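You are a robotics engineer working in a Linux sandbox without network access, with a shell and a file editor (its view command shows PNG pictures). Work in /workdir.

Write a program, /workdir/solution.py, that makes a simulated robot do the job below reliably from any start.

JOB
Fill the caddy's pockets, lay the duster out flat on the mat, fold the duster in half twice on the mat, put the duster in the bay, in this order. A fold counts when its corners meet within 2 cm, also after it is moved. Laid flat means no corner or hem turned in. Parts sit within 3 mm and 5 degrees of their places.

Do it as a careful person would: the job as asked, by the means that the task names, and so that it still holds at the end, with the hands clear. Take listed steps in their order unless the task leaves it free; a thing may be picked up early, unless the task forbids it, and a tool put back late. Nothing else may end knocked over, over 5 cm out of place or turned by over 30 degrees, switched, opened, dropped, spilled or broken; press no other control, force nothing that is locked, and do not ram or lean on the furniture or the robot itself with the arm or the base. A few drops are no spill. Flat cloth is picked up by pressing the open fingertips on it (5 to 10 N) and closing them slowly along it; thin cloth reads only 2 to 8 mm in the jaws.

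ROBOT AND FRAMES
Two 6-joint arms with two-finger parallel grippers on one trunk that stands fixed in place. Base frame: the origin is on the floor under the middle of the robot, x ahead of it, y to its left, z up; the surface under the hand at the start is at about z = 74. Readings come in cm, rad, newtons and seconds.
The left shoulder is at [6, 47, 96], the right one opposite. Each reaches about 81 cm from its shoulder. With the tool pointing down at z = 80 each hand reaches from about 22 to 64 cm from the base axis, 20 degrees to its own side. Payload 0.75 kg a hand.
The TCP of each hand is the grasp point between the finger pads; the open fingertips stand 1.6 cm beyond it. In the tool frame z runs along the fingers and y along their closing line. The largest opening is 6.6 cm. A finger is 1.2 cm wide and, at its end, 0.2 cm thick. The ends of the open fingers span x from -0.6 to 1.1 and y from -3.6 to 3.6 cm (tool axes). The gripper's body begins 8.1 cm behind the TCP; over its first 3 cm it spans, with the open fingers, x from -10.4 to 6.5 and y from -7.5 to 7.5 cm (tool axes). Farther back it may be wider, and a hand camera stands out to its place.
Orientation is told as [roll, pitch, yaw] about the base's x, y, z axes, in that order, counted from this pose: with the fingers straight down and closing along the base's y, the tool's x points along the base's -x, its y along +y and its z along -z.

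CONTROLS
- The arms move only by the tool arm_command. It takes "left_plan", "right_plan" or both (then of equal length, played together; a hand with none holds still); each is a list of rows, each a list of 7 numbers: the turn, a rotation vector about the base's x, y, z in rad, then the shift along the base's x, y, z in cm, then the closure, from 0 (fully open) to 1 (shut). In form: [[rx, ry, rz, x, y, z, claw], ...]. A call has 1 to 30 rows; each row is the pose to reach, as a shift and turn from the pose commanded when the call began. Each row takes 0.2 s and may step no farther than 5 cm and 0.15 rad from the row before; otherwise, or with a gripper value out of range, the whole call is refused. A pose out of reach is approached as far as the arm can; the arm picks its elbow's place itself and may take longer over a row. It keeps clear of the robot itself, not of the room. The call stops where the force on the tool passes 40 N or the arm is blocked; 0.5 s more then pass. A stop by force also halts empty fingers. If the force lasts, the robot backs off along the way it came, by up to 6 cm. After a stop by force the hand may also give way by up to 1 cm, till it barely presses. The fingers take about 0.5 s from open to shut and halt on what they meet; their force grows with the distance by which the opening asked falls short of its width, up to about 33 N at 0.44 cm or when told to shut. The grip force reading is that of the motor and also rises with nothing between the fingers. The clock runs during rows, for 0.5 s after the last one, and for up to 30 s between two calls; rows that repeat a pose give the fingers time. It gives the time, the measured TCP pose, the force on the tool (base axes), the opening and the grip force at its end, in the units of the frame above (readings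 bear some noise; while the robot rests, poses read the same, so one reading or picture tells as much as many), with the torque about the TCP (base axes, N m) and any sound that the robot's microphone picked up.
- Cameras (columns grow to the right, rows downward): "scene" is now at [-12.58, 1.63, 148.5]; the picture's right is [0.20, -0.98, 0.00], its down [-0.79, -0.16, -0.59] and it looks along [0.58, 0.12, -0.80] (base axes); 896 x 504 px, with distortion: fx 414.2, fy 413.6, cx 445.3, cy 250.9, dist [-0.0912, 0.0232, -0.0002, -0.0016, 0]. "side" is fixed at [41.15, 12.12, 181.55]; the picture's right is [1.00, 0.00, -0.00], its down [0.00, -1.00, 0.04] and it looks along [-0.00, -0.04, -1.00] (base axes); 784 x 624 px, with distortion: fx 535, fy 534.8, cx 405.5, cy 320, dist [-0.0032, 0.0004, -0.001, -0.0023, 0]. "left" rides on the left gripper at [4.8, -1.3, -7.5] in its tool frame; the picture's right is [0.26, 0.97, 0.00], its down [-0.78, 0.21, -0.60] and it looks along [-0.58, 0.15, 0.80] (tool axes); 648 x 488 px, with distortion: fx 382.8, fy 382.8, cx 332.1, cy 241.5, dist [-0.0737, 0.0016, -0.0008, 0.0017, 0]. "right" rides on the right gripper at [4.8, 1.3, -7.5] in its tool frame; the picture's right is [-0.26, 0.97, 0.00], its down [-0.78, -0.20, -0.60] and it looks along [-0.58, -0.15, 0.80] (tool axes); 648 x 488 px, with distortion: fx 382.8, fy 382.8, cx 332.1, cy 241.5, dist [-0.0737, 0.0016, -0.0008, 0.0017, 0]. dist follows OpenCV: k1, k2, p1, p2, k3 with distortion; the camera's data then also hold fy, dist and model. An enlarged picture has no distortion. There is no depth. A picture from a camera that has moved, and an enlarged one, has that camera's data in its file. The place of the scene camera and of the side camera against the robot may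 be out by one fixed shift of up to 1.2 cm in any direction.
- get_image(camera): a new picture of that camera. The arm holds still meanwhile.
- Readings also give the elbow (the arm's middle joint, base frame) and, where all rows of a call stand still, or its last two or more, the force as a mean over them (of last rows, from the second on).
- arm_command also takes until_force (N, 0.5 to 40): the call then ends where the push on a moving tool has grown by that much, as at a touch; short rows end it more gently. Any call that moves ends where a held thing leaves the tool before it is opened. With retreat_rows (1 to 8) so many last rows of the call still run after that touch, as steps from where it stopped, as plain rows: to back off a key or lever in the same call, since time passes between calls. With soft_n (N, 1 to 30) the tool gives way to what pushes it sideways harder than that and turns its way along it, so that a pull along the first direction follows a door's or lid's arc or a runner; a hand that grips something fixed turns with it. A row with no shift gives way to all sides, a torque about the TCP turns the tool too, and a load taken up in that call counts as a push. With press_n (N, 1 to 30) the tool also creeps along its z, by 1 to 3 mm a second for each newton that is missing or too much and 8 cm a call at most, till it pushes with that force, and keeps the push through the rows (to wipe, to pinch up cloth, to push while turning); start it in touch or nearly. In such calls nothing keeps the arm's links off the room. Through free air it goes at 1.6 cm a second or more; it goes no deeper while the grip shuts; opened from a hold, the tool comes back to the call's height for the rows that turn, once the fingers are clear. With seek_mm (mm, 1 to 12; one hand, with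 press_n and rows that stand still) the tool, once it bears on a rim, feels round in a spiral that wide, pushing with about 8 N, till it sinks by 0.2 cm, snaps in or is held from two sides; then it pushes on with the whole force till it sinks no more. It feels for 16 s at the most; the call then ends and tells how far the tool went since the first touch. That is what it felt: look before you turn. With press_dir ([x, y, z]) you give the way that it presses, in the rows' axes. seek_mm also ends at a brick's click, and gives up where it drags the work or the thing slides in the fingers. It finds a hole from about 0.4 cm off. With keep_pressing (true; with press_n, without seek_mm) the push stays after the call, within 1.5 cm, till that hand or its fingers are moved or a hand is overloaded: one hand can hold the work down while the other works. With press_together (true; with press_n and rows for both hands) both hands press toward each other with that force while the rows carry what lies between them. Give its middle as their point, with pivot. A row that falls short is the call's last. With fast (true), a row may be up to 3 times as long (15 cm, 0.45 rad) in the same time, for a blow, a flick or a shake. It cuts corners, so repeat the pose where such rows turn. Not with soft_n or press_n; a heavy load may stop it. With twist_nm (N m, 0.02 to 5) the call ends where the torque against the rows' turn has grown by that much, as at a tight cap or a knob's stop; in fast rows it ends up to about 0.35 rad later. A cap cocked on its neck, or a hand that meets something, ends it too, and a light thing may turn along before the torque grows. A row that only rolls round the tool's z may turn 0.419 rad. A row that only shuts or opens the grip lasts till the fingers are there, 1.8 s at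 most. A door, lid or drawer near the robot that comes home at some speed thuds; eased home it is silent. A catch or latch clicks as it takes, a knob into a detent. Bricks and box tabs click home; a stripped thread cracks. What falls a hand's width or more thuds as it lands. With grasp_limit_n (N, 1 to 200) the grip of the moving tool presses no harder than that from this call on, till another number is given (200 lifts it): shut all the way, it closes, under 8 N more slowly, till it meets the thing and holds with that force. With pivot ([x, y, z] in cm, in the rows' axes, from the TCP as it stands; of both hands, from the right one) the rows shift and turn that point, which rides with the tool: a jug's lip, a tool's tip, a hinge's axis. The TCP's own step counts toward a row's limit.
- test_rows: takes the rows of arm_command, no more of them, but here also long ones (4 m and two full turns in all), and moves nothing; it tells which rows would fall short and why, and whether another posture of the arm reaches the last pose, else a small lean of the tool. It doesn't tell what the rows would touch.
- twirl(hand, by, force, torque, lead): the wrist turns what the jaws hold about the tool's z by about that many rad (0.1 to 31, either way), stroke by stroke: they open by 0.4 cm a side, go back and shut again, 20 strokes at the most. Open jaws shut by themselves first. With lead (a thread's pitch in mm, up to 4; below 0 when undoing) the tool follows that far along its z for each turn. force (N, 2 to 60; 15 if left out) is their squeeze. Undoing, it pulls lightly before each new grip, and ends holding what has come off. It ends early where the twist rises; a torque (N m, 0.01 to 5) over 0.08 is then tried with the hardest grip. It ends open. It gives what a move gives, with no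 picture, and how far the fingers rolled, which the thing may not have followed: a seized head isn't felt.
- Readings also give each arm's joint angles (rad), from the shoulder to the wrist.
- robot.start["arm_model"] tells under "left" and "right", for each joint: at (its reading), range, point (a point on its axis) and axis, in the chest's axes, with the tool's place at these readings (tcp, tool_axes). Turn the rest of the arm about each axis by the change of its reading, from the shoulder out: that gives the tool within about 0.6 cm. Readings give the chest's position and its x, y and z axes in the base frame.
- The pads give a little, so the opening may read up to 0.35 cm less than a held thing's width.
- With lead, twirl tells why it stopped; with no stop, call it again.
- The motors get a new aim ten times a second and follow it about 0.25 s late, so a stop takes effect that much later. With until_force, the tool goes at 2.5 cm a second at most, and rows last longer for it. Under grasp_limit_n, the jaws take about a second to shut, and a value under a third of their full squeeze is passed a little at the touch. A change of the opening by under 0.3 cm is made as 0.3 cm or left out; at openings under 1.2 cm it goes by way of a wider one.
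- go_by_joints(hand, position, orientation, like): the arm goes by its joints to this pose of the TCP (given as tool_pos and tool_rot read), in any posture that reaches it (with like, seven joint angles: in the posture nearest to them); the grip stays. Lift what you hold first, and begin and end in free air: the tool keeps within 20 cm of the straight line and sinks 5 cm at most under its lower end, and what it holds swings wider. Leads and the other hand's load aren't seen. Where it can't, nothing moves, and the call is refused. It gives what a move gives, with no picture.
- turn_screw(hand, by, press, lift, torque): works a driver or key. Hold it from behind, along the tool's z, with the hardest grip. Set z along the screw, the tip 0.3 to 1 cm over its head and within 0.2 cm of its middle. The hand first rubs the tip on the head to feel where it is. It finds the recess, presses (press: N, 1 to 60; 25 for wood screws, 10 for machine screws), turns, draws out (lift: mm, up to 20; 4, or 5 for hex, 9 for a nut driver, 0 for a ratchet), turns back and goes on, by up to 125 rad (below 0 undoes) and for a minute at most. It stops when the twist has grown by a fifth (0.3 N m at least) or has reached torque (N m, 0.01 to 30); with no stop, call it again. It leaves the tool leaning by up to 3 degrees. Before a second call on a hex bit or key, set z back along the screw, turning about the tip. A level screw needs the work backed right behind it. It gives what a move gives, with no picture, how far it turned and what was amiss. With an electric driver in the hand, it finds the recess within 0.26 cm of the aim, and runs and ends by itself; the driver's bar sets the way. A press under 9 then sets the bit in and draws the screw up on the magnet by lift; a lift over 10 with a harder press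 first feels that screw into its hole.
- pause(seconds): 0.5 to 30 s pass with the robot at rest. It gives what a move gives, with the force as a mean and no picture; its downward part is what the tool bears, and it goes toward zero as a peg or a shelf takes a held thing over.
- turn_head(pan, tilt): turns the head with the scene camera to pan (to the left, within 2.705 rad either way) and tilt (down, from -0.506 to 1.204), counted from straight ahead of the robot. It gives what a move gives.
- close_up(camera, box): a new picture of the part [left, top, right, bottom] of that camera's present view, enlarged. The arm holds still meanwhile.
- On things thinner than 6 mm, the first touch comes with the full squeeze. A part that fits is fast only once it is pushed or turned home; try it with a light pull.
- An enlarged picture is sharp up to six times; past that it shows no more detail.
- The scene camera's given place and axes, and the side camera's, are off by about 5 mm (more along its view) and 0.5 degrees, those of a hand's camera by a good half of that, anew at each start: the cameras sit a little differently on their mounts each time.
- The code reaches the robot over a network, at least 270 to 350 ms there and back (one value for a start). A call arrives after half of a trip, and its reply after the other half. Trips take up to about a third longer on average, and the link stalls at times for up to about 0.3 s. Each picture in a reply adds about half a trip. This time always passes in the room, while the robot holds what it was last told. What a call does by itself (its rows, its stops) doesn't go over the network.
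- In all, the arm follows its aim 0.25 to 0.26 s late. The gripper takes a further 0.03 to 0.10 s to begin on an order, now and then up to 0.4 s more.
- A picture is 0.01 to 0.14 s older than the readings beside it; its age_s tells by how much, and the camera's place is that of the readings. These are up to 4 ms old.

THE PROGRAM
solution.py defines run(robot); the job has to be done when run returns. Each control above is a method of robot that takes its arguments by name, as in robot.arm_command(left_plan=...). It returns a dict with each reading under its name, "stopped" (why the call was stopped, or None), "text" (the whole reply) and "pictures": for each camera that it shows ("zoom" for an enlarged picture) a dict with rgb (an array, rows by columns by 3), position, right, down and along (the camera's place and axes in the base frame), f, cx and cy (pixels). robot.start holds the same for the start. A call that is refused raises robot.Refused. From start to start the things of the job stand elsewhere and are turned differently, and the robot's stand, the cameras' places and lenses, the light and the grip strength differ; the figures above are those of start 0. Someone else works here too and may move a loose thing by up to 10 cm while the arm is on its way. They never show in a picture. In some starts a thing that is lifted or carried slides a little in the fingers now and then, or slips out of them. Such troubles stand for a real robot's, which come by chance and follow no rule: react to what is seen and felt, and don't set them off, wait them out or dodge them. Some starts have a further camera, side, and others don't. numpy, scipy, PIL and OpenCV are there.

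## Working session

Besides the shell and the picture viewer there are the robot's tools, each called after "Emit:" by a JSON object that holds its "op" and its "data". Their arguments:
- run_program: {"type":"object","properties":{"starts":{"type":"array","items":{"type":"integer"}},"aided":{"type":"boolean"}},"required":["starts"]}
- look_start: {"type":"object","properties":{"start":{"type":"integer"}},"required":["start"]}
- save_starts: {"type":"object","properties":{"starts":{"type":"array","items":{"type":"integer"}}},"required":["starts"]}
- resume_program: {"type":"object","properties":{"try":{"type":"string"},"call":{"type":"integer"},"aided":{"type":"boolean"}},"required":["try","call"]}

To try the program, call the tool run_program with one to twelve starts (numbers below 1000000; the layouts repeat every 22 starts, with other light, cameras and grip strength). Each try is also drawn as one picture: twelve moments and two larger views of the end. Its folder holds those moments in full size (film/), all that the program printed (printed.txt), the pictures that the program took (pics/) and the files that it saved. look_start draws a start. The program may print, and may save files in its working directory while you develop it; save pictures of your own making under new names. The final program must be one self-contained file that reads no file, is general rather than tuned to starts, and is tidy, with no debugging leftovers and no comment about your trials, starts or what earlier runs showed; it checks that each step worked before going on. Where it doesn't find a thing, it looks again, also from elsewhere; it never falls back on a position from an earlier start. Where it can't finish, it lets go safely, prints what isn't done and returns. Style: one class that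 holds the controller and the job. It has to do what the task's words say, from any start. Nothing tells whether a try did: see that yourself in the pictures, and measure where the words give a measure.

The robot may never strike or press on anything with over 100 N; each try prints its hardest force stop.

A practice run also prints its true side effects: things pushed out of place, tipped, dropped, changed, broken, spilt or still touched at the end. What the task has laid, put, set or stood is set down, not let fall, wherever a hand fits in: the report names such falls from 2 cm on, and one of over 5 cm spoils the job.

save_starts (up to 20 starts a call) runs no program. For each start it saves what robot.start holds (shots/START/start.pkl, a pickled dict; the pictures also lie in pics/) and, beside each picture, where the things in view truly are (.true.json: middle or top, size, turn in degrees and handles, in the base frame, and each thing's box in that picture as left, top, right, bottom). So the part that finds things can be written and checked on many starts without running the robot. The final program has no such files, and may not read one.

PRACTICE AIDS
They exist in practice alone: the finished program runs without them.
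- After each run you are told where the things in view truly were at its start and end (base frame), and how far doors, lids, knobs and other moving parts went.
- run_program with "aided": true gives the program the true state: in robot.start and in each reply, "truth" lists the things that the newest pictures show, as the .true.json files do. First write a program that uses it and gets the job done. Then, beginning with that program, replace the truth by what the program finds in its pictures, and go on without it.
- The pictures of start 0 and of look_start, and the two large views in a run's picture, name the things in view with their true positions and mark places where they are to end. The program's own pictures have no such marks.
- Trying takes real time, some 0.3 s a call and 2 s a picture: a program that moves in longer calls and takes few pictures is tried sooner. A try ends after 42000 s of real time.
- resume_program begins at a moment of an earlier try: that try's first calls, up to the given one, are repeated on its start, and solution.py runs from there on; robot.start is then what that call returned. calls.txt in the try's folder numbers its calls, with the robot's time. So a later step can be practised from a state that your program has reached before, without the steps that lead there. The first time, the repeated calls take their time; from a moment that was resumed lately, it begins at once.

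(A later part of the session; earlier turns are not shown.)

```bash
cd /workdir; cat src/c_parts.py; sed -n 110,212p src/a_geom.py; sed -n 282,400p src/a_geom.py
```

```text
# ---------------------------------------------------------------- the caddy and its parts

# Hue and its tolerance, then the ranges of saturation and of value.
PAINTS = {"red": (0, 10, 0.45, 1, 40, 255), "orange": (21, 10, 0.5, 1, 50, 255), "yellow": (46, 10, 0.5, 1, 50, 255),
          "green": (128, 13, 0.3, 1, 25, 255), "blue": (215, 16, 0.3, 1, 40, 255), "purple": (270, 22, 0.25, 1, 15, 255),
          "ring": (220, 20, 0.14, 1, 40, 255), "white": (0, 180, 0, 0.22, 85, 255), "steel": (0, 180, 0, 0.35, 8, 255), "black": (0, 180, 0, 1, 0, 70)}
CADDY_HALF, CADDY_WALL, CADDY_HEIGHT = np.array([16.77, 10.63]), 0.3, 2.4
DIVIDER, FLOOR, RIM, RIM_WIDTH = -2.9, 0.4, 2.0, 0.38
BAY_MIDDLE, BAY_HALF = 6.8, np.array([9.4, 10.2])
# The turns and shifts that a fit may make.
RESTING, LEVEL, GRIPPED, SLID, LOOSE = np.array([[0, 0, 1, 1, 1, 0], [0, 0, 1, 1, 1, 1], [0, 0, 0, 1, 1, 1],
                                                 [0, 1, 0, 1, 1, 1], [1, 1, 1, 1, 1, 1]])
QUALITY = attrgetter("quality")


def perimeter(half, step):
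    """Points round a circle of one half width or a rectangle of two, counter-clockwise."""
    if len(half) == 1:
        return half[0] * toward(np.linspace(0, 2 * np.pi, 40, endpoint=False)).T
    corners = square([0, 0], half)
    return np.vstack([np.linspace(a, b, int(norm(b - a) / step), endpoint=False)
                      for a, b in zip(corners, np.roll(corners, -1, 0))])


def make_part(name, half, pocket, grip, key, *levels):
    """An upright body as a mesh. Levels are (height, half width, paint from there on), from the foot up."""
    levels = [(0, 0, levels[0][2]), *levels, (levels[-1][0], 0, None)]
    rings, paints = [], []
    for low, high in zip(levels, levels[1:]):
        count = int(np.ceil(norm(np.subtract(high[:2], low[:2])) / 0.3))
        rings += list(np.linspace(low[:2], high[:2], count, endpoint=False))
        paints += [PAINTS[low[2]]] * count
    rings, section = np.array(rings + [levels[-1][:2]]), perimeter(half, 0.3) / half[0]
    grid = np.dstack([rings[:, 1, None, None] * section, np.tile(rings[:, :1], len(section))])
    ahead = np.roll(grid, -1, 1)
    normals = unit(np.cross(ahead[1:] - grid[:-1], grid[1:] - ahead[:-1]))
    faces = np.arange(normals.size // 3).reshape(normals.shape[:2])
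    half = np.array(half)
    part = Bag(name=name, half=half, foot=half * levels[1][1] / half[0], height=rings[-1, 0], pocket=np.array(pocket),
               grip=grip, widths=2 * half * rings[rings[:, 0] > grip, 1].max() / half[0], key=PAINTS[key],
               rings=rings, normals=normals.reshape(-1, 3), paints=np.repeat(paints, len(section), 0) * 1.0,
               middles=(grid[1:] + grid[:-1] + ahead[1:] + ahead[:-1]).reshape(-1, 3) / 4)
    starts, ends = (np.vstack([a.reshape(-1, 3), b.reshape(-1, 3)]) for a, b in ((grid[1:-1], grid[:-1]), (ahead[1:-1], grid[1:])))
    part.sides = np.stack([np.r_[faces[1:].ravel(), np.roll(faces, 1, 1).ravel()], np.r_[faces[:-1].ravel(), faces.ravel()]], 1)
    part.points, part.tangents = (starts + ends) / 2, unit(ends - starts)
    left, right = part.sides.T
    part.convex = np.sum(np.cross(part.normals[left], part.normals[right]) * part.tangents, 1) > 1e-3
    part.painted = np.any(part.paints[left] != part.paints[right], 1)
    part.creased = np.sum(part.normals[left] * part.normals[right], 1) < 0.5
    return part


def make_box(name, half, height, pocket, grip, paint):
    return make_part(name, half, pocket, grip, paint, (0, half[0], paint), (height, half[0], paint))


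# In the leaflet's order, each with its pocket in the caddy's frame and the height of the fingertips on it.
PARTS = [
    make_part("screw pot", [2.15], [-12.85, -7.4], 2.1, "red",
              (0, 2.05, "white"), (2.9, 2.05, "red"), (2.9, 2.15, "red"), (4.08, 2.15, "red")),
    make_part("push switch", [1.25], [-12.85, -2.4], 2.2, "ring",
              (0, 1.04, "steel"), (3.0, 1.04, "steel"), (3.0, 1.25, "steel"), (3.36, 1.25, "steel"),
              (3.36, 0.85, "ring"), (3.5, 0.85, "ring"), (3.5, 0.64, "steel"), (3.6, 0.64, "steel")),
    make_box("lock relay", [1.15, 1.45], 3.8, [-12.85, 2.1], 2.0, "orange"),
    make_box("fuse case", [1.6, 2.3], 3.6, [-12.85, 7.4], 2.0, "green"),
    make_part("torch", [1.35], [-6.3, -6.8], 4.6, "purple", (0, 1.35, "purple"), (2.1, 1.35, "purple"),
              (2.7, 1.1, "purple"), (7.3, 1.1, "purple"), (7.45, 0.6, "black"), (7.6, 0.58, "black")),
    make_box("line tester", [1.3, 2.1], 6.8, [-6.3, 0.0], 4.2, "yellow"),
    make_part("lens cleaner", [1.6], [-6.3, 6.8], 4.4, "blue", (0, 1.6, "blue"), (2.3, 1.6, "white"), (5.2, 1.6, "blue"),
              (6.55, 1.6, "blue"), (7.4, 0.9, "white"), (9.6, 0.9, "white"))]


def has_paint(rgb, paint):
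    flat = np.nan_to_num(rgb, nan=-1).astype(np.float32).reshape(-1, 1, 3)
    hue, sat, val = np.moveaxis(cv2.cvtColor(flat, cv2.COLOR_RGB2HSV).reshape(rgb.shape), -1, 0)
    middle, spread, least_sat, most_sat, least_val, most_val = np.moveaxis(paint, -1, 0)
    return ((np.abs(wrap(hue - middle, 360)) <= spread) & (sat >= least_sat) & (sat <= most_sat)
            & (val >= least_val) & (val <= most_val))


def placed(pose, points):
    return pose[0] + np.asarray(points) @ pose[1].T


def within(pose, points):
    return (np.asarray(points) - pose[0]) @ pose[1]


def joined(first, second):
    return placed(first, second[0]), first[1] @ second[1]


def undone(pose):
    return -pose[0] @ pose[1], pose[1].T


def block_distance(points, half, height):
    """How far points lie outside an upright cylinder or box that stands on the origin."""
    flat = norm(points[..., :2])[..., None] if len(half) == 1 else np.abs(points[..., :2])
    out = np.concatenate([flat - half, np.abs(points[..., 2:] - height / 2) - height / 2], -1)
    return norm(np.maximum(out, 0)) + np.minimum(out.max(-1), 0)


def is_hidden(part, points, eye):
    """Which points, in the part's frame, the part itself hides from the eye."""
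    steps = points + np.arange(0.4, 6, 0.4)[:, None, None] * unit(eye - points)
    scale = np.interp(steps[..., 2], *part.rings[part.rings[:, 0] > 0].T) / part.half[0]
    flat = norm(steps[..., :2])[..., None] if len(part.half) == 1 else np.abs(steps[..., :2])
    return np.any(np.all(flat < scale[..., None] * part.half - 0.1, -1) & (np.abs(steps[..., 2] / part.height - 0.5) < 0.48), 0)


def match_part(view, part, sunk, pose, reach):
    """Edges in the picture, with the right paint beside them, near those that the part would show."""
    eye = within(pose, view.place)
    facing = np.sum(part.normals * unit(eye - part.middles), 1)[part.sides]
    front = facing > 0
    shown = np.where(front.all(1), part.painted | part.creased, front.any(1) & part.convex) & (part.points[:, 2] >= sunk)
    shown[shown] = ~is_hidden(part, part.points[shown], eye)
    count = int(shown.sum())
    shown[shown] = in_picture(view, project(view, placed(pose, part.points[shown])))
    if shown.sum() < 10:
        return None
    steps = np.arange(-int(reach) - 2.0, int(reach) + 2.1)
    pixels, normals, cut = profiles(view, colours(view).smooth, placed(pose, part.points[shown]),
                                    part.tangents[shown] @ pose[1].T, steps)
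    contrast = norm(cut[:, 3:-1] - cut[:, 1:-3]) / (norm(cut[:, 2:-2]) + 60)
    paints, facing = part.paints[part.sides[shown]], facing[shown]
    paints[..., 2] *= np.clip(2 * facing, 0.35, 1)
    telling = (facing > 0.25) | (facing == facing.max(1, keepdims=True))
    weight = np.exp(-(steps[2:-2] / reach) ** 2)
    for side, beside in enumerate((cut[:, 4:], cut[:, :-4])):
        own, other = (has_paint(beside, paints[:, k, None]) for k in (side, 1 - side))
        weight = weight * np.where(telling[:, side, None], own, 1 - 0.7 * other * (facing[:, side, None] < 0))
    offsets, good = peak_offsets(contrast, steps[2:-2], 0.04, weight)
    return Bag(points=part.points[shown][good], normals=normals[good], pixels=(pixels + offsets[:, None] * normals)[good],
               count=count)


def match_caddy(view, pose, reach):
    """Edges in the picture near the pockets' bright rims and the dark tray's outline."""
    loops = [(part.pocket + perimeter(part.foot + RIM_WIDTH, 0.3), RIM, 1) for part in PARTS]
    loops.append((perimeter(CADDY_HALF, 0.5), CADDY_HEIGHT, -1))
    points = np.vstack([at_height((loop + np.roll(loop, -1, 0)) / 2, height - TABLE) for loop, height, _ in loops])
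    tangents = np.vstack([at_height(unit(np.roll(loop, -1, 0) - loop), -TABLE) for loop, _, _ in loops])
    sign = np.concatenate([np.full(len(loop), sign) for loop, _, sign in loops])
    shown = (sign > 0) | (np.sum(np.cross(tangents, UP) * (within(pose, view.place) - points), 1) < -0.5)
    shown &= in_picture(view, project(view, placed(pose, points))) & ((placed(pose, points) - view.place) @ view.axes[:, 2] > 3)
    if shown.sum() < 10:
        return None
    steps = np.arange(-int(reach) - 2.0, int(reach) + 2.1)
    pixels, normals, cut = profiles(view, colours(view).smooth, placed(pose, points[shown]), tangents[shown] @ pose[1].T, steps)
    light, grey = cut.mean(2), np.ptp(cut, axis=2) < 0.25 * cut.max(2)
    contrast = sign[shown, None] * (light[:, 3:-1] - light[:, 1:-3]) / (light[:, 2:-2] + 30)
    offsets, good = peak_offsets(contrast, steps[2:-2], 0.1, np.exp(-(steps[2:-2] / reach) ** 2) * (grey[:, 4:] & grey[:, :-4]))
    return Bag(points=points[shown][good], normals=normals[good], pixels=(pixels + offsets[:, None] * normals)[good],
               count=int(shown.sum()))


def fit_pose(view, matcher, pose, middle, reach, free, frame):
    """The pose that brings a model's edges onto the picture's, and the share of them that then fit.

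    It may turn about its middle and shift along those axes of the frame that are marked as free.
    """
    def changed(change):
        axes = turn(frame @ change[:3]) @ pose[1]
        return placed(pose, middle) + frame @ change[3:] - axes @ middle, axes

    def misses(change):
        return np.sum((project(view, placed(changed(change), match.points)) - match.pixels) * match.normals, 1)

    change, doubt = np.zeros(6), np.maximum(free * np.repeat([0.5, 2.0], 3), 1e-6)
    scale = view.focal[0] / norm(placed(pose, middle) - view.place)
    for pixels in scale * np.geomspace(reach, 0.1, 3 + (reach > 0.7)):
        match = matcher(changed(change), max(pixels, 3))
        if match is None or len(match.points) < 12:
            return Bag(pose=pose, quality=0.0)
        for _ in range(6):
            now = misses(change)
            slopes = np.stack([misses(change + 1e-4 * step) - now for step in np.eye(6)], 1) / 1e-4
            weights = 1 / (max(pixels / 5, 0.7) ** 2 + now ** 2) / 4
            change = change - np.linalg.solve(slopes.T * weights @ slopes + np.diag(1 / doubt ** 2),
                                              slopes.T @ (weights * now) + change / doubt ** 2)
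    return Bag(pose=changed(change), quality=np.sum(np.abs(misses(change)) < max(0.05 * scale, 1)) / match.count)


def paint_share(view, part, pose):
    """How much of the part's visible surface has its own paint in the picture, the key paint above all."""
    shown = np.sum(part.normals * unit(within(pose, view.place) - part.middles), 1) > 0.33
    pixels = project(view, placed(pose, part.middles))
    shown &= in_picture(view, pixels)
    if shown.sum() < 20:
        return 0.0
    right = has_paint(sample(colours(view).smooth, pixels[shown]), part.paints[shown])
    keyed = right[np.all(part.paints[shown] == part.key, 1)]
    return float(right.mean() * (min(0.1 + 2 * keyed.mean(), 1) if len(keyed) else 0.7))


def fit_part(view, part, pose, reach, free=RESTING, frame=np.eye(3), sunk=0.0):
    """The part fitted to a picture from a first guess; sunk tells how much of its foot is hidden."""
    if len(part.half) == 1:
        frame = pose[1] if free is LOOSE else frame
        free = free * np.r_[np.abs(pose[1][:, 2] @ frame) < 0.9, 1, 1, 1]
    fit = fit_pose(view, partial(match_part, view, part, sunk), pose, part.height / 2 * UP, reach, free, frame)
    ends = placed(fit.pose, np.outer([0, part.height], UP))
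    above = ends[:, 2].min() - min(part.half) * norm(fit.pose[1][:2, 2]) > TABLE - 0.9
    return Bag(pose=fit.pose, quality=above * fit.quality * paint_share(view, part, fit.pose) ** 0.5)


def fit_caddy(view, pose, reach, free=RESTING):
    return fit_pose(view, partial(match_caddy, view), pose, np.array([-9.0, 0, 0]), reach, free, np.eye(3))


def preferring(plain, other):
    """The plainer of two fits, unless the other is clearly better."""
    return other if other.quality > plain.quality + 0.1 else plain


def shows_blank_top(view, part, pose):
    """Whether a box turns a blank end to the camera where its printed top should be."""
    spots = np.mgrid[-0.8:0.8:25j, -0.8:0.8:25j].reshape(2, -1).T * part.half
    light = sample(colours(view).smooth.sum(2), project(view, placed(pose, at_height(spots, part.height - TABLE))))
    facing = unit(within(pose, view.place) - part.height * UP)[2] > 0.3
    return bool(facing and np.ptp(np.percentile(light, [2, 98])) < 0.25 * np.median(light))


def find_caddy(view, mat):
    """The largest dark patch on the bench beside the mat, fitted as the caddy."""
    grid = np.moveaxis(np.mgrid[-32:24:0.5, -85:-10:0.5], 0, -1) + mat.centre
    seen = sample(colours(view).smooth, project(view, at_height(grid, 1.2)), 255)
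    dark = ndimage.binary_fill_holes((seen.max(2) < 105) & (np.ptp(seen, axis=2) < 25) & (grid[..., 0] > 21))
    best = Bag(pose=None, quality=0.0)
    guesses = []
    for yaw in mat.yaw + np.arange(-0.6, 0.61, 0.05):
        local = np.abs(np.moveaxis(np.mgrid[-24:24.1:0.5, -24:24.1:0.5], 0, -1) @ about_z(yaw)[:2, :2]) - CADDY_HALF
        score = cv2.filter2D(dark * 1.0, -1, np.select([local.max(2) < 0, local.max(2) < 2.5], [1.0, -1.0]), borderType=cv2.BORDER_CONSTANT)
        guesses.append((score.max(), yaw, grid.reshape(-1, 2)[score.argmax()]))
    for _, yaw, centre in sorted(guesses, key=lambda guess: -guess[0])[:3]:
        best = max(best, fit_caddy(view, (at_height(centre, 0.0), about_z(yaw)), 1.5), key=QUALITY)
    return best


def attitudes(part, fallen):
    """Poses about the part's middle in which it may rest on a level top."""
    round_one = len(part.half) == 1
    if not fallen:
        tilts, yaws = [np.eye(3)], np.arange(1 if round_one else 4) * np.pi / 4
    else:
        tilts = [about_y(np.pi / 2) @ about_z(roll) for roll in ([0] if round_one else [0, np.pi / 2])]
        yaws = np.arange(8) * np.pi / (4 if round_one else 8)
    poses = []
    for axes in (about_z(yaw) @ tilt for tilt in tilts for yaw in yaws):
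        offset = -axes @ (part.height / 2 * UP)
        poses.append((offset - (part.points @ axes.T + offset)[:, 2].min() * UP, axes))
    return poses


def find_part(view, part, mat, fallen):
    """The best fit of the part, standing or fallen, to the patches of its key paint on the bench."""
    labels, count = ndimage.label(ndimage.binary_closing(has_paint(colours(view).smooth, np.array(part.key)), iterations=2))
    sizes = np.bincount(labels.ravel(), minlength=count + 1)[1:]
    keyed = part.middles[np.all(part.paints == part.key, 1), 2]
    best, tried = Bag(pose=None, quality=0.0), 0
    for label in np.argsort(-sizes)[:40]:
        pixel = np.array(ndimage.center_of_mass(labels == label + 1))[::-1]
        spot = on_level(view, pixel, keyed.mean())
        area = sizes[label] * (norm(spot - view.place) / view.focal[0]) ** 2
        if tried >= 10 or not (0.05 < area < 60 and 15 < spot[0] < mat.centre[0] + 28 and abs(spot[1] - mat.centre[1] + 25) < 60):
            continue
        tried += 1
        for offset, axes in attitudes(part, fallen):
            ups = np.arange(keyed.min(), keyed.max() + 0.1, 0.7)[:, None] * axes[:, 2]
            poses = [(on_level(view, pixel, offset[2] + up[2]) - up, axes) for up in ups]
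            pose = max(poses, key=lambda pose: paint_share(view, part, pose))
            fit = fit_part(view, part, pose, 1.5)
            if placed(fit.pose, part.height / 2 * UP)[0] < mat.centre[0] + 23:
                best = max(best, fit, key=QUALITY)
    return best


def spins(part, freely=False):
    """Turns about the part's own axis: those that leave it looking the same, or, freely, any."""
    count = 24 if freely or len(part.half) == 1 else 2
    return [(np.zeros(3), about_z(2 * np.pi * k / count)) for k in range(count)]


def drawn_back(pose):
    """The shift along the fingers that takes a tool from a grip to above all parts."""
    return (TABLE + 12.5 - pose[0][2]) / min(pose[1][2, 2], -0.3) * pose[1][:, 2]


def grips(part):
    """Poses of the tool in the part's frame, each with the width that it closes on."""
    for yaw, width in zip((np.pi / 2, 0.0), part.widths):
        for lean in np.arange(-13, 14) * np.pi / 24:
            axes = tool_axes(yaw, lean)
            yield ((part.grip + 0.75) * UP - axes @ (TIP - 0.75 * UP), axes), width


def caddy_blocks(pose):
    """The caddy's floor, walls and pockets as blocks (pose, half widths, height)."""
    (deep, wide), thin = CADDY_HALF, CADDY_WALL / 2
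    blocks = [([0, 0], CADDY_HALF, FLOOR)] + [(part.pocket, part.foot + RIM_WIDTH, RIM) for part in PARTS]
    blocks += [([x, 0], [thin, wide], CADDY_HEIGHT) for x in (thin - deep, DIVIDER, deep - thin)]
    blocks += [([0, y], [deep, thin], CADDY_HEIGHT) for y in (thin - wide, wide - thin)]
    return [((placed(pose, [*spot, 0]), pose[1]), np.array(half), height) for spot, half, height in blocks]


def clearance(points, blocks):
    """The least distance of the points from the blocks, counted up to 4."""
    middle, least = points.mean(0), 4.0
    spread = norm(points - middle).max()
    for pose, half, height in blocks:
        if block_distance(within(pose, middle), half, height) < spread + least:
            least = min(least, block_distance(within(pose, points), half, height).min())
    return least


def mismatch(part, pose, wanted):
    """How far the part's foot is from where it is wanted, and by what angle it is turned."""
    tilt = np.arccos(np.clip(pose[1][:, 2] @ wanted[1][:, 2], -1, 1))
    yaw = abs(wrap(heading(wanted[1].T @ pose[1][:, 0]), np.pi)) if len(part.half) > 1 else 0.0
    return float(norm(pose[0] - wanted[0])), float(max(tilt, yaw))


def forward(arm, q):
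    swing, elbow = about_z(-arm.side * q[0]), q[1] + q[2]
    axes = swing @ about_y(elbow) @ about_z(-arm.side * q[3]) @ about_y(q[4]) @ about_z(-arm.side * q[5])
    wrist = (arm.upper * about_y(q[1] + arm.crank) + arm.fore * about_y(elbow))[:, 2]
    return arm.shoulder + swing @ wrist + arm.hand * axes[:, 2], axes


def inverse(arm, place, axes, spare=1e-3):
    """Joint angles with the elbow up and the wrist bent down; a stretched arm if out of reach."""
    wrist = place - arm.hand * axes[:, 2] - arm.shoulder
    span = min(norm(wrist), arm.upper + arm.fore - spare)
    slope = np.arctan2(norm(wrist[:2]), wrist[2])
    up = np.arccos(np.clip((arm.upper ** 2 + span ** 2 - arm.fore ** 2) / (2 * arm.upper * span), -1, 1))
    down = np.arccos(np.clip((arm.fore ** 2 + span ** 2 - arm.upper ** 2) / (2 * arm.fore * span), -1, 1))
    rest = (about_z(heading(wrist)) @ about_y(slope + down)).T @ axes
    return np.array([-arm.side * heading(wrist), slope - up - arm.crank, up + down + arm.crank,
                     -arm.side * np.arctan2(rest[1, 2], rest[0, 2]), np.arccos(np.clip(rest[2, 2], -1, 1)),
                     -arm.side * np.arctan2(rest[2, 1], -rest[2, 0])])


def true_pose(arm, place, axes, errors=None):
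    """Where the tool really is when the motors read this pose."""
    errors = arm.errors if errors is None else errors
    place, axes = forward(arm, inverse(arm, place, axes) + errors[:6])
    return place + errors[6:9], axes


def motor_pose(arm, place, axes):
    """What the motors must read for the tool to be really at this pose, or as near as the arm reaches."""
    q = inverse(arm, place - arm.errors[6:9], axes, 0.9) - arm.errors[:6]
    return forward(arm, np.clip(q, arm.limits[:, 0] + 0.09, arm.limits[:, 1] - 0.03))


def reaches(arm, place, axes, spare=1.2, twist=1.9):
    """Whether the arm takes this pose clear of its limits and of a straight wrist."""
    place = place - arm.errors[6:9]
    if norm(place - arm.hand * axes[:, 2] - arm.shoulder) > arm.upper + arm.fore - spare:
        return False
    q = inverse(arm, place, axes) - arm.errors[:6]
    inside = np.all(q > arm.limits[:, 0] + 0.12) and np.all(q < arm.limits[:, 1] - [0.12, 0.06, 0.12, 0.12, 0.12, 0.12])
    return bool(inside and q[4] > 0.25 and abs(q[3]) < twist)


def rows_between(arms, starts, ends, stride, twist, least):
    """Even steps from one (place, axes, gap) of each hand to another, none longer than given.

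    The tools go straight, and turn the way that their joints can follow.
    """
    angles = {hand: [inverse(arms[hand], *pose[:2]) for pose in (starts[hand], ends[hand])] for hand in starts}

    def between(hand, part):
        (place, _, gap), (q, end_q) = starts[hand], angles[hand]
        return (place + part * (ends[hand][0] - place), forward(arms[hand], q + part * (end_q - q))[1],
                gap + part * (ends[hand][2] - gap))

    count = least
    for hand in starts:
        axes = [between(hand, part)[1] for part in np.linspace(0, 1, 7)]
        swing = 6 * max(norm(turn_of(after @ before.T)) for before, after in zip(axes, axes[1:]))
        count = max(count, norm(ends[hand][0] - starts[hand][0]) / stride, swing / twist)
    count = int(np.ceil(count - 1e-6))
    return [{hand: between(hand, part) for hand in starts} for part in np.arange(1, count + 1) / count]


def run_up(arm, place, axes):
    """Waypoints down to a pose that leave each joint running one fixed way, so that its friction repeats."""
    q = inverse(arm, place, axes)
    rise = inverse(arm, place + 1.5 * UP, axes) - q
    return [forward(arm, q + np.where(rise > -1e-3, 1, -1) * np.maximum(np.abs(rise), 0.022)), (), (place, axes)]


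@lru_cache(None)
def hull_of(gap):
    """Points on the gripper's outside in the tool frame; the first eight are the finger ends."""
    points = []
    for z in (1.65, 0.8, *np.arange(0.0, -7.1, -1.0)):
        half, thick = min(0.6 + 0.27 * (1.7 - z), 2.4), min(0.25 + 0.52 * (1.7 - z), 4.0)
        points += [[0.3 + x, side * (gap / 2 + y), z] for x in np.linspace(-half, half, 2 if z > 0 else 4)
                   for side in (-1, 1) for y in np.linspace(0, thick, 2 if z > -2 else 3)]
    blocks = [((-2, -0.5, 1, 2.5), np.linspace(-7.5, 7.5, 11), (-8, -11)),
              ((3.7, 5.1, 6.5), np.linspace(-2.7, 2.7, 5), (-5.6, -7.1, -8.6)),
              (np.linspace(-12, -3.5, 7), np.linspace(-3, 3, 5), (-8, -11.5, -15)),
              ((-4, 0, 4), (-4, 0, 4), (-15, -20, -23))]
    return np.array(points + [[x, y, z] for xs, ys, zs in blocks for x in xs for y in ys for z in zs], float)


def body(place, axes, gap):
    return place + hull_of(gap) @ axes.T


def tip_offset(axes):
    """From the TCP to the point midway between the fingertips' lowest edges."""
    return axes @ (TIP + [0.6 * np.clip(-axes[2, 0] / 0.2, -1, 1), 0, 0])


def tip_pose(spot, axes):
    return spot - tip_offset(axes), axes


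# ---------------------------------------------------------------- cameras

def peak_offsets(score, steps, least, weight=1.0):
    """For each row of scores, the place of its best peak between the steps, and whether it has one."""
    score = np.nan_to_num(score)
    peaks = (score == ndimage.maximum_filter1d(score, 3, 1)) & (score > least)
    rating = (score * weight * peaks)[:, 1:-1]
    best = rating.argmax(1) + 1
    before, top, after = (score[np.arange(len(best)), best + k] for k in (-1, 0, 1))
    shift = 0.5 * (before - after) / np.minimum(before - 2 * top + after, -1e-6)
    return steps[best] + np.clip(shift, -1, 1) * (steps[1] - steps[0]), rating.max(1) > 0


def profiles(view, image, points, tangents, steps):
    """Cuts through the image across model edges: their pixels, normals (to the left) and values."""
    pixels = project(view, points)
    along = unit(project(view, points + 0.05 * tangents) - pixels)
    normals = -across(along)
    cuts = pixels[:, None] + steps[None, :, None] * normals[:, None]
    return pixels, normals, np.mean([sample(image, cuts + k * along[:, None]) for k in (-1.5, 0, 1.5)], 0)


def misfit(view, match):
    return np.sum((project(view, match.points) - match.pixels) * match.normals, -1)


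# ---------------------------------------------------------------- the mat

def mat_lines(mat):
    """Points on the mat's grid lines and on its rim, their tangents, and which lie on the grid."""
    run = np.arange(-17.0, 17.1, 0.85)
    free = run[np.abs(wrap(run, MAT_CELL)) > 0.4]
    lines = [(k * MAT_CELL, free, side) for k in range(-4, 5) for side in (0, 1)]
    lines += [(MAT_HALF, run, side) for side in range(4)]
    points, tangents, grid = [], [], []
    for offset, stops, side in lines:
        out = toward(mat.yaw + side * np.pi / 2)
        points.append(at_height(mat.centre + offset * out - stops[:, None] * across(out), 0.0))
        tangents.append(np.tile(np.r_[-across(out), 0], (len(stops), 1)))
        grid.append(np.full(len(stops), offset < MAT_HALF))
    return np.vstack(points), np.vstack(tangents), np.concatenate(grid)


def match_mat(view, mat, reach):
    points, tangents, grid = mat_lines(mat)
    seen = in_picture(view, project(view, points)) & ((points - view.place) @ view.axes[:, 2] > 3)
    maps, steps = colours(view), np.arange(-reach - 3, reach + 3.1, 0.5)
    pixels, normals, cut = profiles(view, np.dstack([maps.smooth[..., 0], maps.green]),
                                    points[seen], tangents[seen], steps)
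    red, green = cut[..., 0], cut[..., 1]
    inner, middle, outer = red[:, :-12], red[:, 6:-6], red[:, 12:]
    line = (middle - (inner + outer) / 2) * (middle > np.maximum(inner, outer)) * (green[:, 12:] > 0.9)
    rim = (red[:, 8:-4] - red[:, 4:-8]) / 4 * (green[:, 12:] < 0.1)
    offsets, good = peak_offsets(np.where(grid[seen, None], line, rim) * (green[:, :-12] > 0.9), steps[6:-6], 3.5)
    return Bag(points=points[seen][good], normals=normals[good],
               pixels=(pixels + offsets[:, None] * normals)[good])


def mat_votes(view, stride):
    """Sparse pixels that show mat (+1) or bare table (-1)."""
    maps = colours(view)
    green = cv2.morphologyEx(maps.green.astype(np.uint8), cv2.MORPH_OPEN, np.ones((5, 5), np.uint8))
    votes = (green * 1.0 - maps.pale)[::stride, ::stride]
    rows, columns = np.nonzero(votes)
    return np.stack([columns, rows], -1) * float(stride), votes[rows, columns]


def mat_overlap(spots, votes, centre, yaw, softness):
    local = (spots[:, :2] - centre) @ about_z(yaw)[:2, :2]
    wrong = np.minimum((MAT_HALF - np.abs(local).max(1)) * votes, 0)
    return np.sqrt(np.log1p((wrong / softness) ** 2))


def find_mat(view):
    """The mat's centre and yaw as this view shows them, or None."""
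    pixels, votes = mat_votes(view, 3)
    spots = on_level(view, pixels)
    near = norm(spots[:, :2]) < 110
    if np.sum(votes[near] > 0) < 150:
        return None
    guess = np.r_[np.median(spots[near & (votes > 0), :2], 0), 0.0]
    near &= norm(spots[:, :2] - guess[:2]) < 36
    fits = []
    for guess[2] in (-0.5, 0.0, 0.5):
        fit = least_squares(lambda a: mat_overlap(spots[near], votes[near], a[:2], a[2], 2.0), guess)
        fits.append(least_squares(lambda a: mat_overlap(spots[near], votes[near], a[:2], a[2], 0.4), fit.x))
    best = min(fits, key=lambda fit: fit.cost).x
    return Bag(centre=best[:2], yaw=wrap(best[2], np.pi / 2))


def align_to_mat(view, mat, pivot, rough):
    """The view moved till it agrees with the mat, with the edge matches that bear it out, or None."""
    if rough:
        pixels, votes = mat_votes(view, 8)
        change = np.zeros(6)
        for softness in (1.0, 0.3):
            change = least_squares(lambda a: np.r_[
                mat_overlap(on_level(nudged(view, a, pivot), pixels), votes, mat.centre, mat.yaw, softness),
                a[:3] / 0.03, a[3:] / 0.2], change, max_nfev=25).x
        view = nudged(view, change, pivot)
    for reach in (13, 6, 3):
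        match = match_mat(view, mat, reach)
        if len(match.points) < 80:
            return None
        fit = least_squares(lambda a: np.r_[misfit(nudged(view, a, pivot), match), 3 * a[:3], 0.1 * a[3:]],
                            np.zeros(6), loss="cauchy", f_scale=reach / 6)
        view = nudged(view, fit.x, pivot)
    good = np.abs(misfit(view, match)) < 0.7
    if good.mean() < 0.7 or good.sum() < 80:
        return None
    return view, Bag(**{key: value[good] for key, value in vars(match).items()})


def hand_view(arm, shot, errors=None):
    """A hand camera's picture with the place that the camera really had."""
    errors = arm.errors if errors is None else errors
    place, axes = true_pose(arm, *shot.reading, errors)
    mount = shot.reading[1].T @ (shot.view.place - shot.reading[0]) + errors[9:12]
    return posed(shot.view, place + axes @ mount, axes @ turn(errors[12:]) @ shot.reading[1].T @ shot.view.axes)
```

```bash
cd /workdir; awk 'length>120{print FILENAME":"FNR": "$0}' src/b_cloth.py src/e_caddy.py src/f_duster.py; python3 -m pyflakes dev/job.py 2>&1 | head; python3 - <<'E'
import ast,re
s=open('/workdir/dev/job.py').read(); t=ast.parse(s)
names=[n.name for n in ast.walk(t) if isinstance(n,ast.FunctionDef)]+[x.id for n in t.body if isinstance(n,ast.Assign) for y in n.targets for x in ast.walk(y) if isinstance(x,ast.Name)]+[a.asname or a.name for n in t.body if isinstance(n,(ast.Import,ast.ImportFrom)) for a in n.names]
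print([n for n in names if len(re.findall(r'\b'+n+r'\b',s))<2])
for f in ast.walk(t):
    if isinstance(f,ast.FunctionDef):
        st={x.id for x in ast.walk(f) if isinstance(x,ast.Name) and isinstance(x.ctx,ast.Store)}|{a.arg for a in f.args.args}; ld={x.id for x in ast.walk(f) if isinstance(x,ast.Name) and isinstance(x.ctx,ast.Load)}
        if st-ld-{'_','self'}: print(f.name,st-ld)
E
```

```text
src/b_cloth.py:193:     smooth = (sample(yellowness(view), pixels, 0.0) > 0.095) & (ndimage.gaussian_gradient_magnitude(light, 1.6) < 0.35 * step)
src/b_cloth.py:234:         near = cloth_near(duster, shape.corners[corner] + (shape.blunt[corner] + 0.8) * bisector(shape, corner), 2.6, 0.15)
src/e_caddy.py:228:             fit = preferring(fit, max((fit_part(view, plan.part, start, 0.8, SLID, frame) for start in starts), key=QUALITY))
src/e_caddy.py:239:             if misses[-1] < 0.09 and abs(now[0][2] - target[0][2]) < 0.25 and mismatch(plan.part, now, target)[1] < 0.02:
src/f_duster.py:21:             if reaches(self.arms[hand], *pose) and self.is_clear(*pose, gap) and clearance(body(*pose, gap), blocks) > 0.8:
src/f_duster.py:31:             tipped = turn(level(-tilt * across(out))) @ turn(level(-tip * across(ahead))) @ about_z(share * twist) @ axes
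src/f_duster.py:162:         self.travel({hand: [(self.goal(hand)[0] + level(sweep), None, 4.5)] for hand, sweep in sweeps.items()}, rows=4, rest=1)
src/f_duster.py:164:             self.travel({hand: [(self.goal(hand)[0] + [0, further * SIDE[hand], 0],)] for hand in sweeps}, speed=6, rest=1)
src/f_duster.py:236:                     return Bag(poses={LEFT: left, RIGHT: right}, facing=facing, costs=[grip.cost for grip in grips.values()])
src/f_duster.py:291:         self.carry(self.apart(hold, [(start + part ** 2 * (centre - start), part * height, np.pi / 2 + twist * (1 - part ** 2))
src/f_duster.py:341:             pose, twist = self.stance(hand, at_height(spot, 0.45), yaw, gap=5.0), abs(wrap(yaw - heading(spot - shoulder)))
src/f_duster.py:343:                 options.append((twist + 3 * abs(pose[1][2, 0]) + 0.05 * norm(spot + 12 * inward - shoulder), hand, pose))
src/f_duster.py:392:         hold = None if stuck or self.laid is None else self.best_pair(duster, tips, 0.1 * min(kinds[-3:].count("rough"), 2))
src/f_duster.py:572:                             ([end[0], max(start[1] - 14, end[1] + 25)], 6.0, tool_axes(yaw, 0.0, 0.6), back)]}, speed=10)
python3.13: No module named pyflakes
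['__init__']
```

```bash
cd /workdir && ls && wc -l src/*.py && awk 'length>120{print FILENAME":"FNR": "$0}' src/*.py && cat solution.py | head -30
```

```text
cache
dev
pics
runs
shots
solution.py
src
start0
v
   398 src/a_geom.py
   237 src/b_cloth.py
   324 src/c_parts.py
   212 src/d_ctrl.py
   314 src/e_caddy.py
   650 src/f_duster.py
  2135 total
src/b_cloth.py:193:     smooth = (sample(yellowness(view), pixels, 0.0) > 0.095) & (ndimage.gaussian_gradient_magnitude(light, 1.6) < 0.35 * step)
src/b_cloth.py:234:         near = cloth_near(duster, shape.corners[corner] + (shape.blunt[corner] + 0.8) * bisector(shape, corner), 2.6, 0.15)
src/c_parts.py:7:           "green": (128, 13, 0.3, 1, 25, 255), "blue": (215, 16, 0.3, 1, 40, 255), "purple": (270, 22, 0.25, 1, 15, 255),
src/c_parts.py:8:           "ring": (220, 20, 0.14, 1, 40, 255), "white": (0, 180, 0, 0.22, 85, 255), "steel": (0, 180, 0, 0.35, 8, 255), "black": (0, 180, 0, 1, 0, 70)}
src/c_parts.py:45:     starts, ends = (np.vstack([a.reshape(-1, 3), b.reshape(-1, 3)]) for a, b in ((grid[1:-1], grid[:-1]), (ahead[1:-1], grid[1:])))
src/c_parts.py:46:     part.sides = np.stack([np.r_[faces[1:].ravel(), np.roll(faces, 1, 1).ravel()], np.r_[faces[:-1].ravel(), faces.ravel()]], 1)
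src/c_parts.py:71:     make_part("lens cleaner", [1.6], [-6.3, 6.8], 4.4, "blue", (0, 1.6, "blue"), (2.3, 1.6, "white"), (5.2, 1.6, "blue"),
src/c_parts.py:111:     return np.any(np.all(flat < scale[..., None] * part.half - 0.1, -1) & (np.abs(steps[..., 2] / part.height - 0.5) < 0.48), 0)
src/c_parts.py:119:     shown = np.where(front.all(1), part.painted | part.creased, front.any(1) & part.convex) & (part.points[:, 2] >= sunk)
src/c_parts.py:137:     return Bag(points=part.points[shown][good], normals=normals[good], pixels=(pixels + offsets[:, None] * normals)[good],
src/c_parts.py:149:     shown &= in_picture(view, project(view, placed(pose, points))) & ((placed(pose, points) - view.place) @ view.axes[:, 2] > 3)
src/c_parts.py:153:     pixels, normals, cut = profiles(view, colours(view).smooth, placed(pose, points[shown]), tangents[shown] @ pose[1].T, steps)
src/c_parts.py:156:     offsets, good = peak_offsets(contrast, steps[2:-2], 0.1, np.exp(-(steps[2:-2] / reach) ** 2) * (grey[:, 4:] & grey[:, :-4]))
src/c_parts.py:237:         score = cv2.filter2D(dark * 1.0, -1, np.select([local.max(2) < 0, local.max(2) < 2.5], [1.0, -1.0]), borderType=cv2.BORDER_CONSTANT)
src/c_parts.py:261:     labels, count = ndimage.label(ndimage.binary_closing(has_paint(colours(view).smooth, np.array(part.key)), iterations=2))
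src/c_parts.py:269:         if tried >= 10 or not (0.05 < area < 60 and 15 < spot[0] < mat.centre[0] + 28 and abs(spot[1] - mat.centre[1] + 25) < 60):
src/e_caddy.py:228:             fit = preferring(fit, max((fit_part(view, plan.part, start, 0.8, SLID, frame) for start in starts), key=QUALITY))
src/e_caddy.py:239:             if misses[-1] < 0.09 and abs(now[0][2] - target[0][2]) < 0.25 and mismatch(plan.part, now, target)[1] < 0.02:
src/f_duster.py:21:             if reaches(self.arms[hand], *pose) and self.is_clear(*pose, gap) and clearance(body(*pose, gap), blocks) > 0.8:
src/f_duster.py:31:             tipped = turn(level(-tilt * across(out))) @ turn(level(-tip * across(ahead))) @ about_z(share * twist) @ axes
src/f_duster.py:162:         self.travel({hand: [(self.goal(hand)[0] + level(sweep), None, 4.5)] for hand, sweep in sweeps.items()}, rows=4, rest=1)
src/f_duster.py:164:             self.travel({hand: [(self.goal(hand)[0] + [0, further * SIDE[hand], 0],)] for hand in sweeps}, speed=6, rest=1)
src/f_duster.py:236:                     return Bag(poses={LEFT: left, RIGHT: right}, facing=facing, costs=[grip.cost for grip in grips.values()])
src/f_duster.py:291:         self.carry(self.apart(hold, [(start + part ** 2 * (centre - start), part * height, np.pi / 2 + twist * (1 - part ** 2))
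src/f_duster.py:341:             pose, twist = self.stance(hand, at_height(spot, 0.45), yaw, gap=5.0), abs(wrap(yaw - heading(spot - shoulder)))
src/f_duster.py:343:                 options.append((twist + 3 * abs(pose[1][2, 0]) + 0.05 * norm(spot + 12 * inward - shoulder), hand, pose))
src/f_duster.py:392:         hold = None if stuck or self.laid is None else self.best_pair(duster, tips, 0.1 * min(kinds[-3:].count("rough"), 2))
src/f_duster.py:572:                             ([end[0], max(start[1] - 14, end[1] + 25)], 6.0, tool_axes(yaw, 0.0, 0.6), back)]}, speed=10)
import sys; sys.path.insert(0,'/workdir/dev')
from h1 import *
run=guarded(H,main)
```

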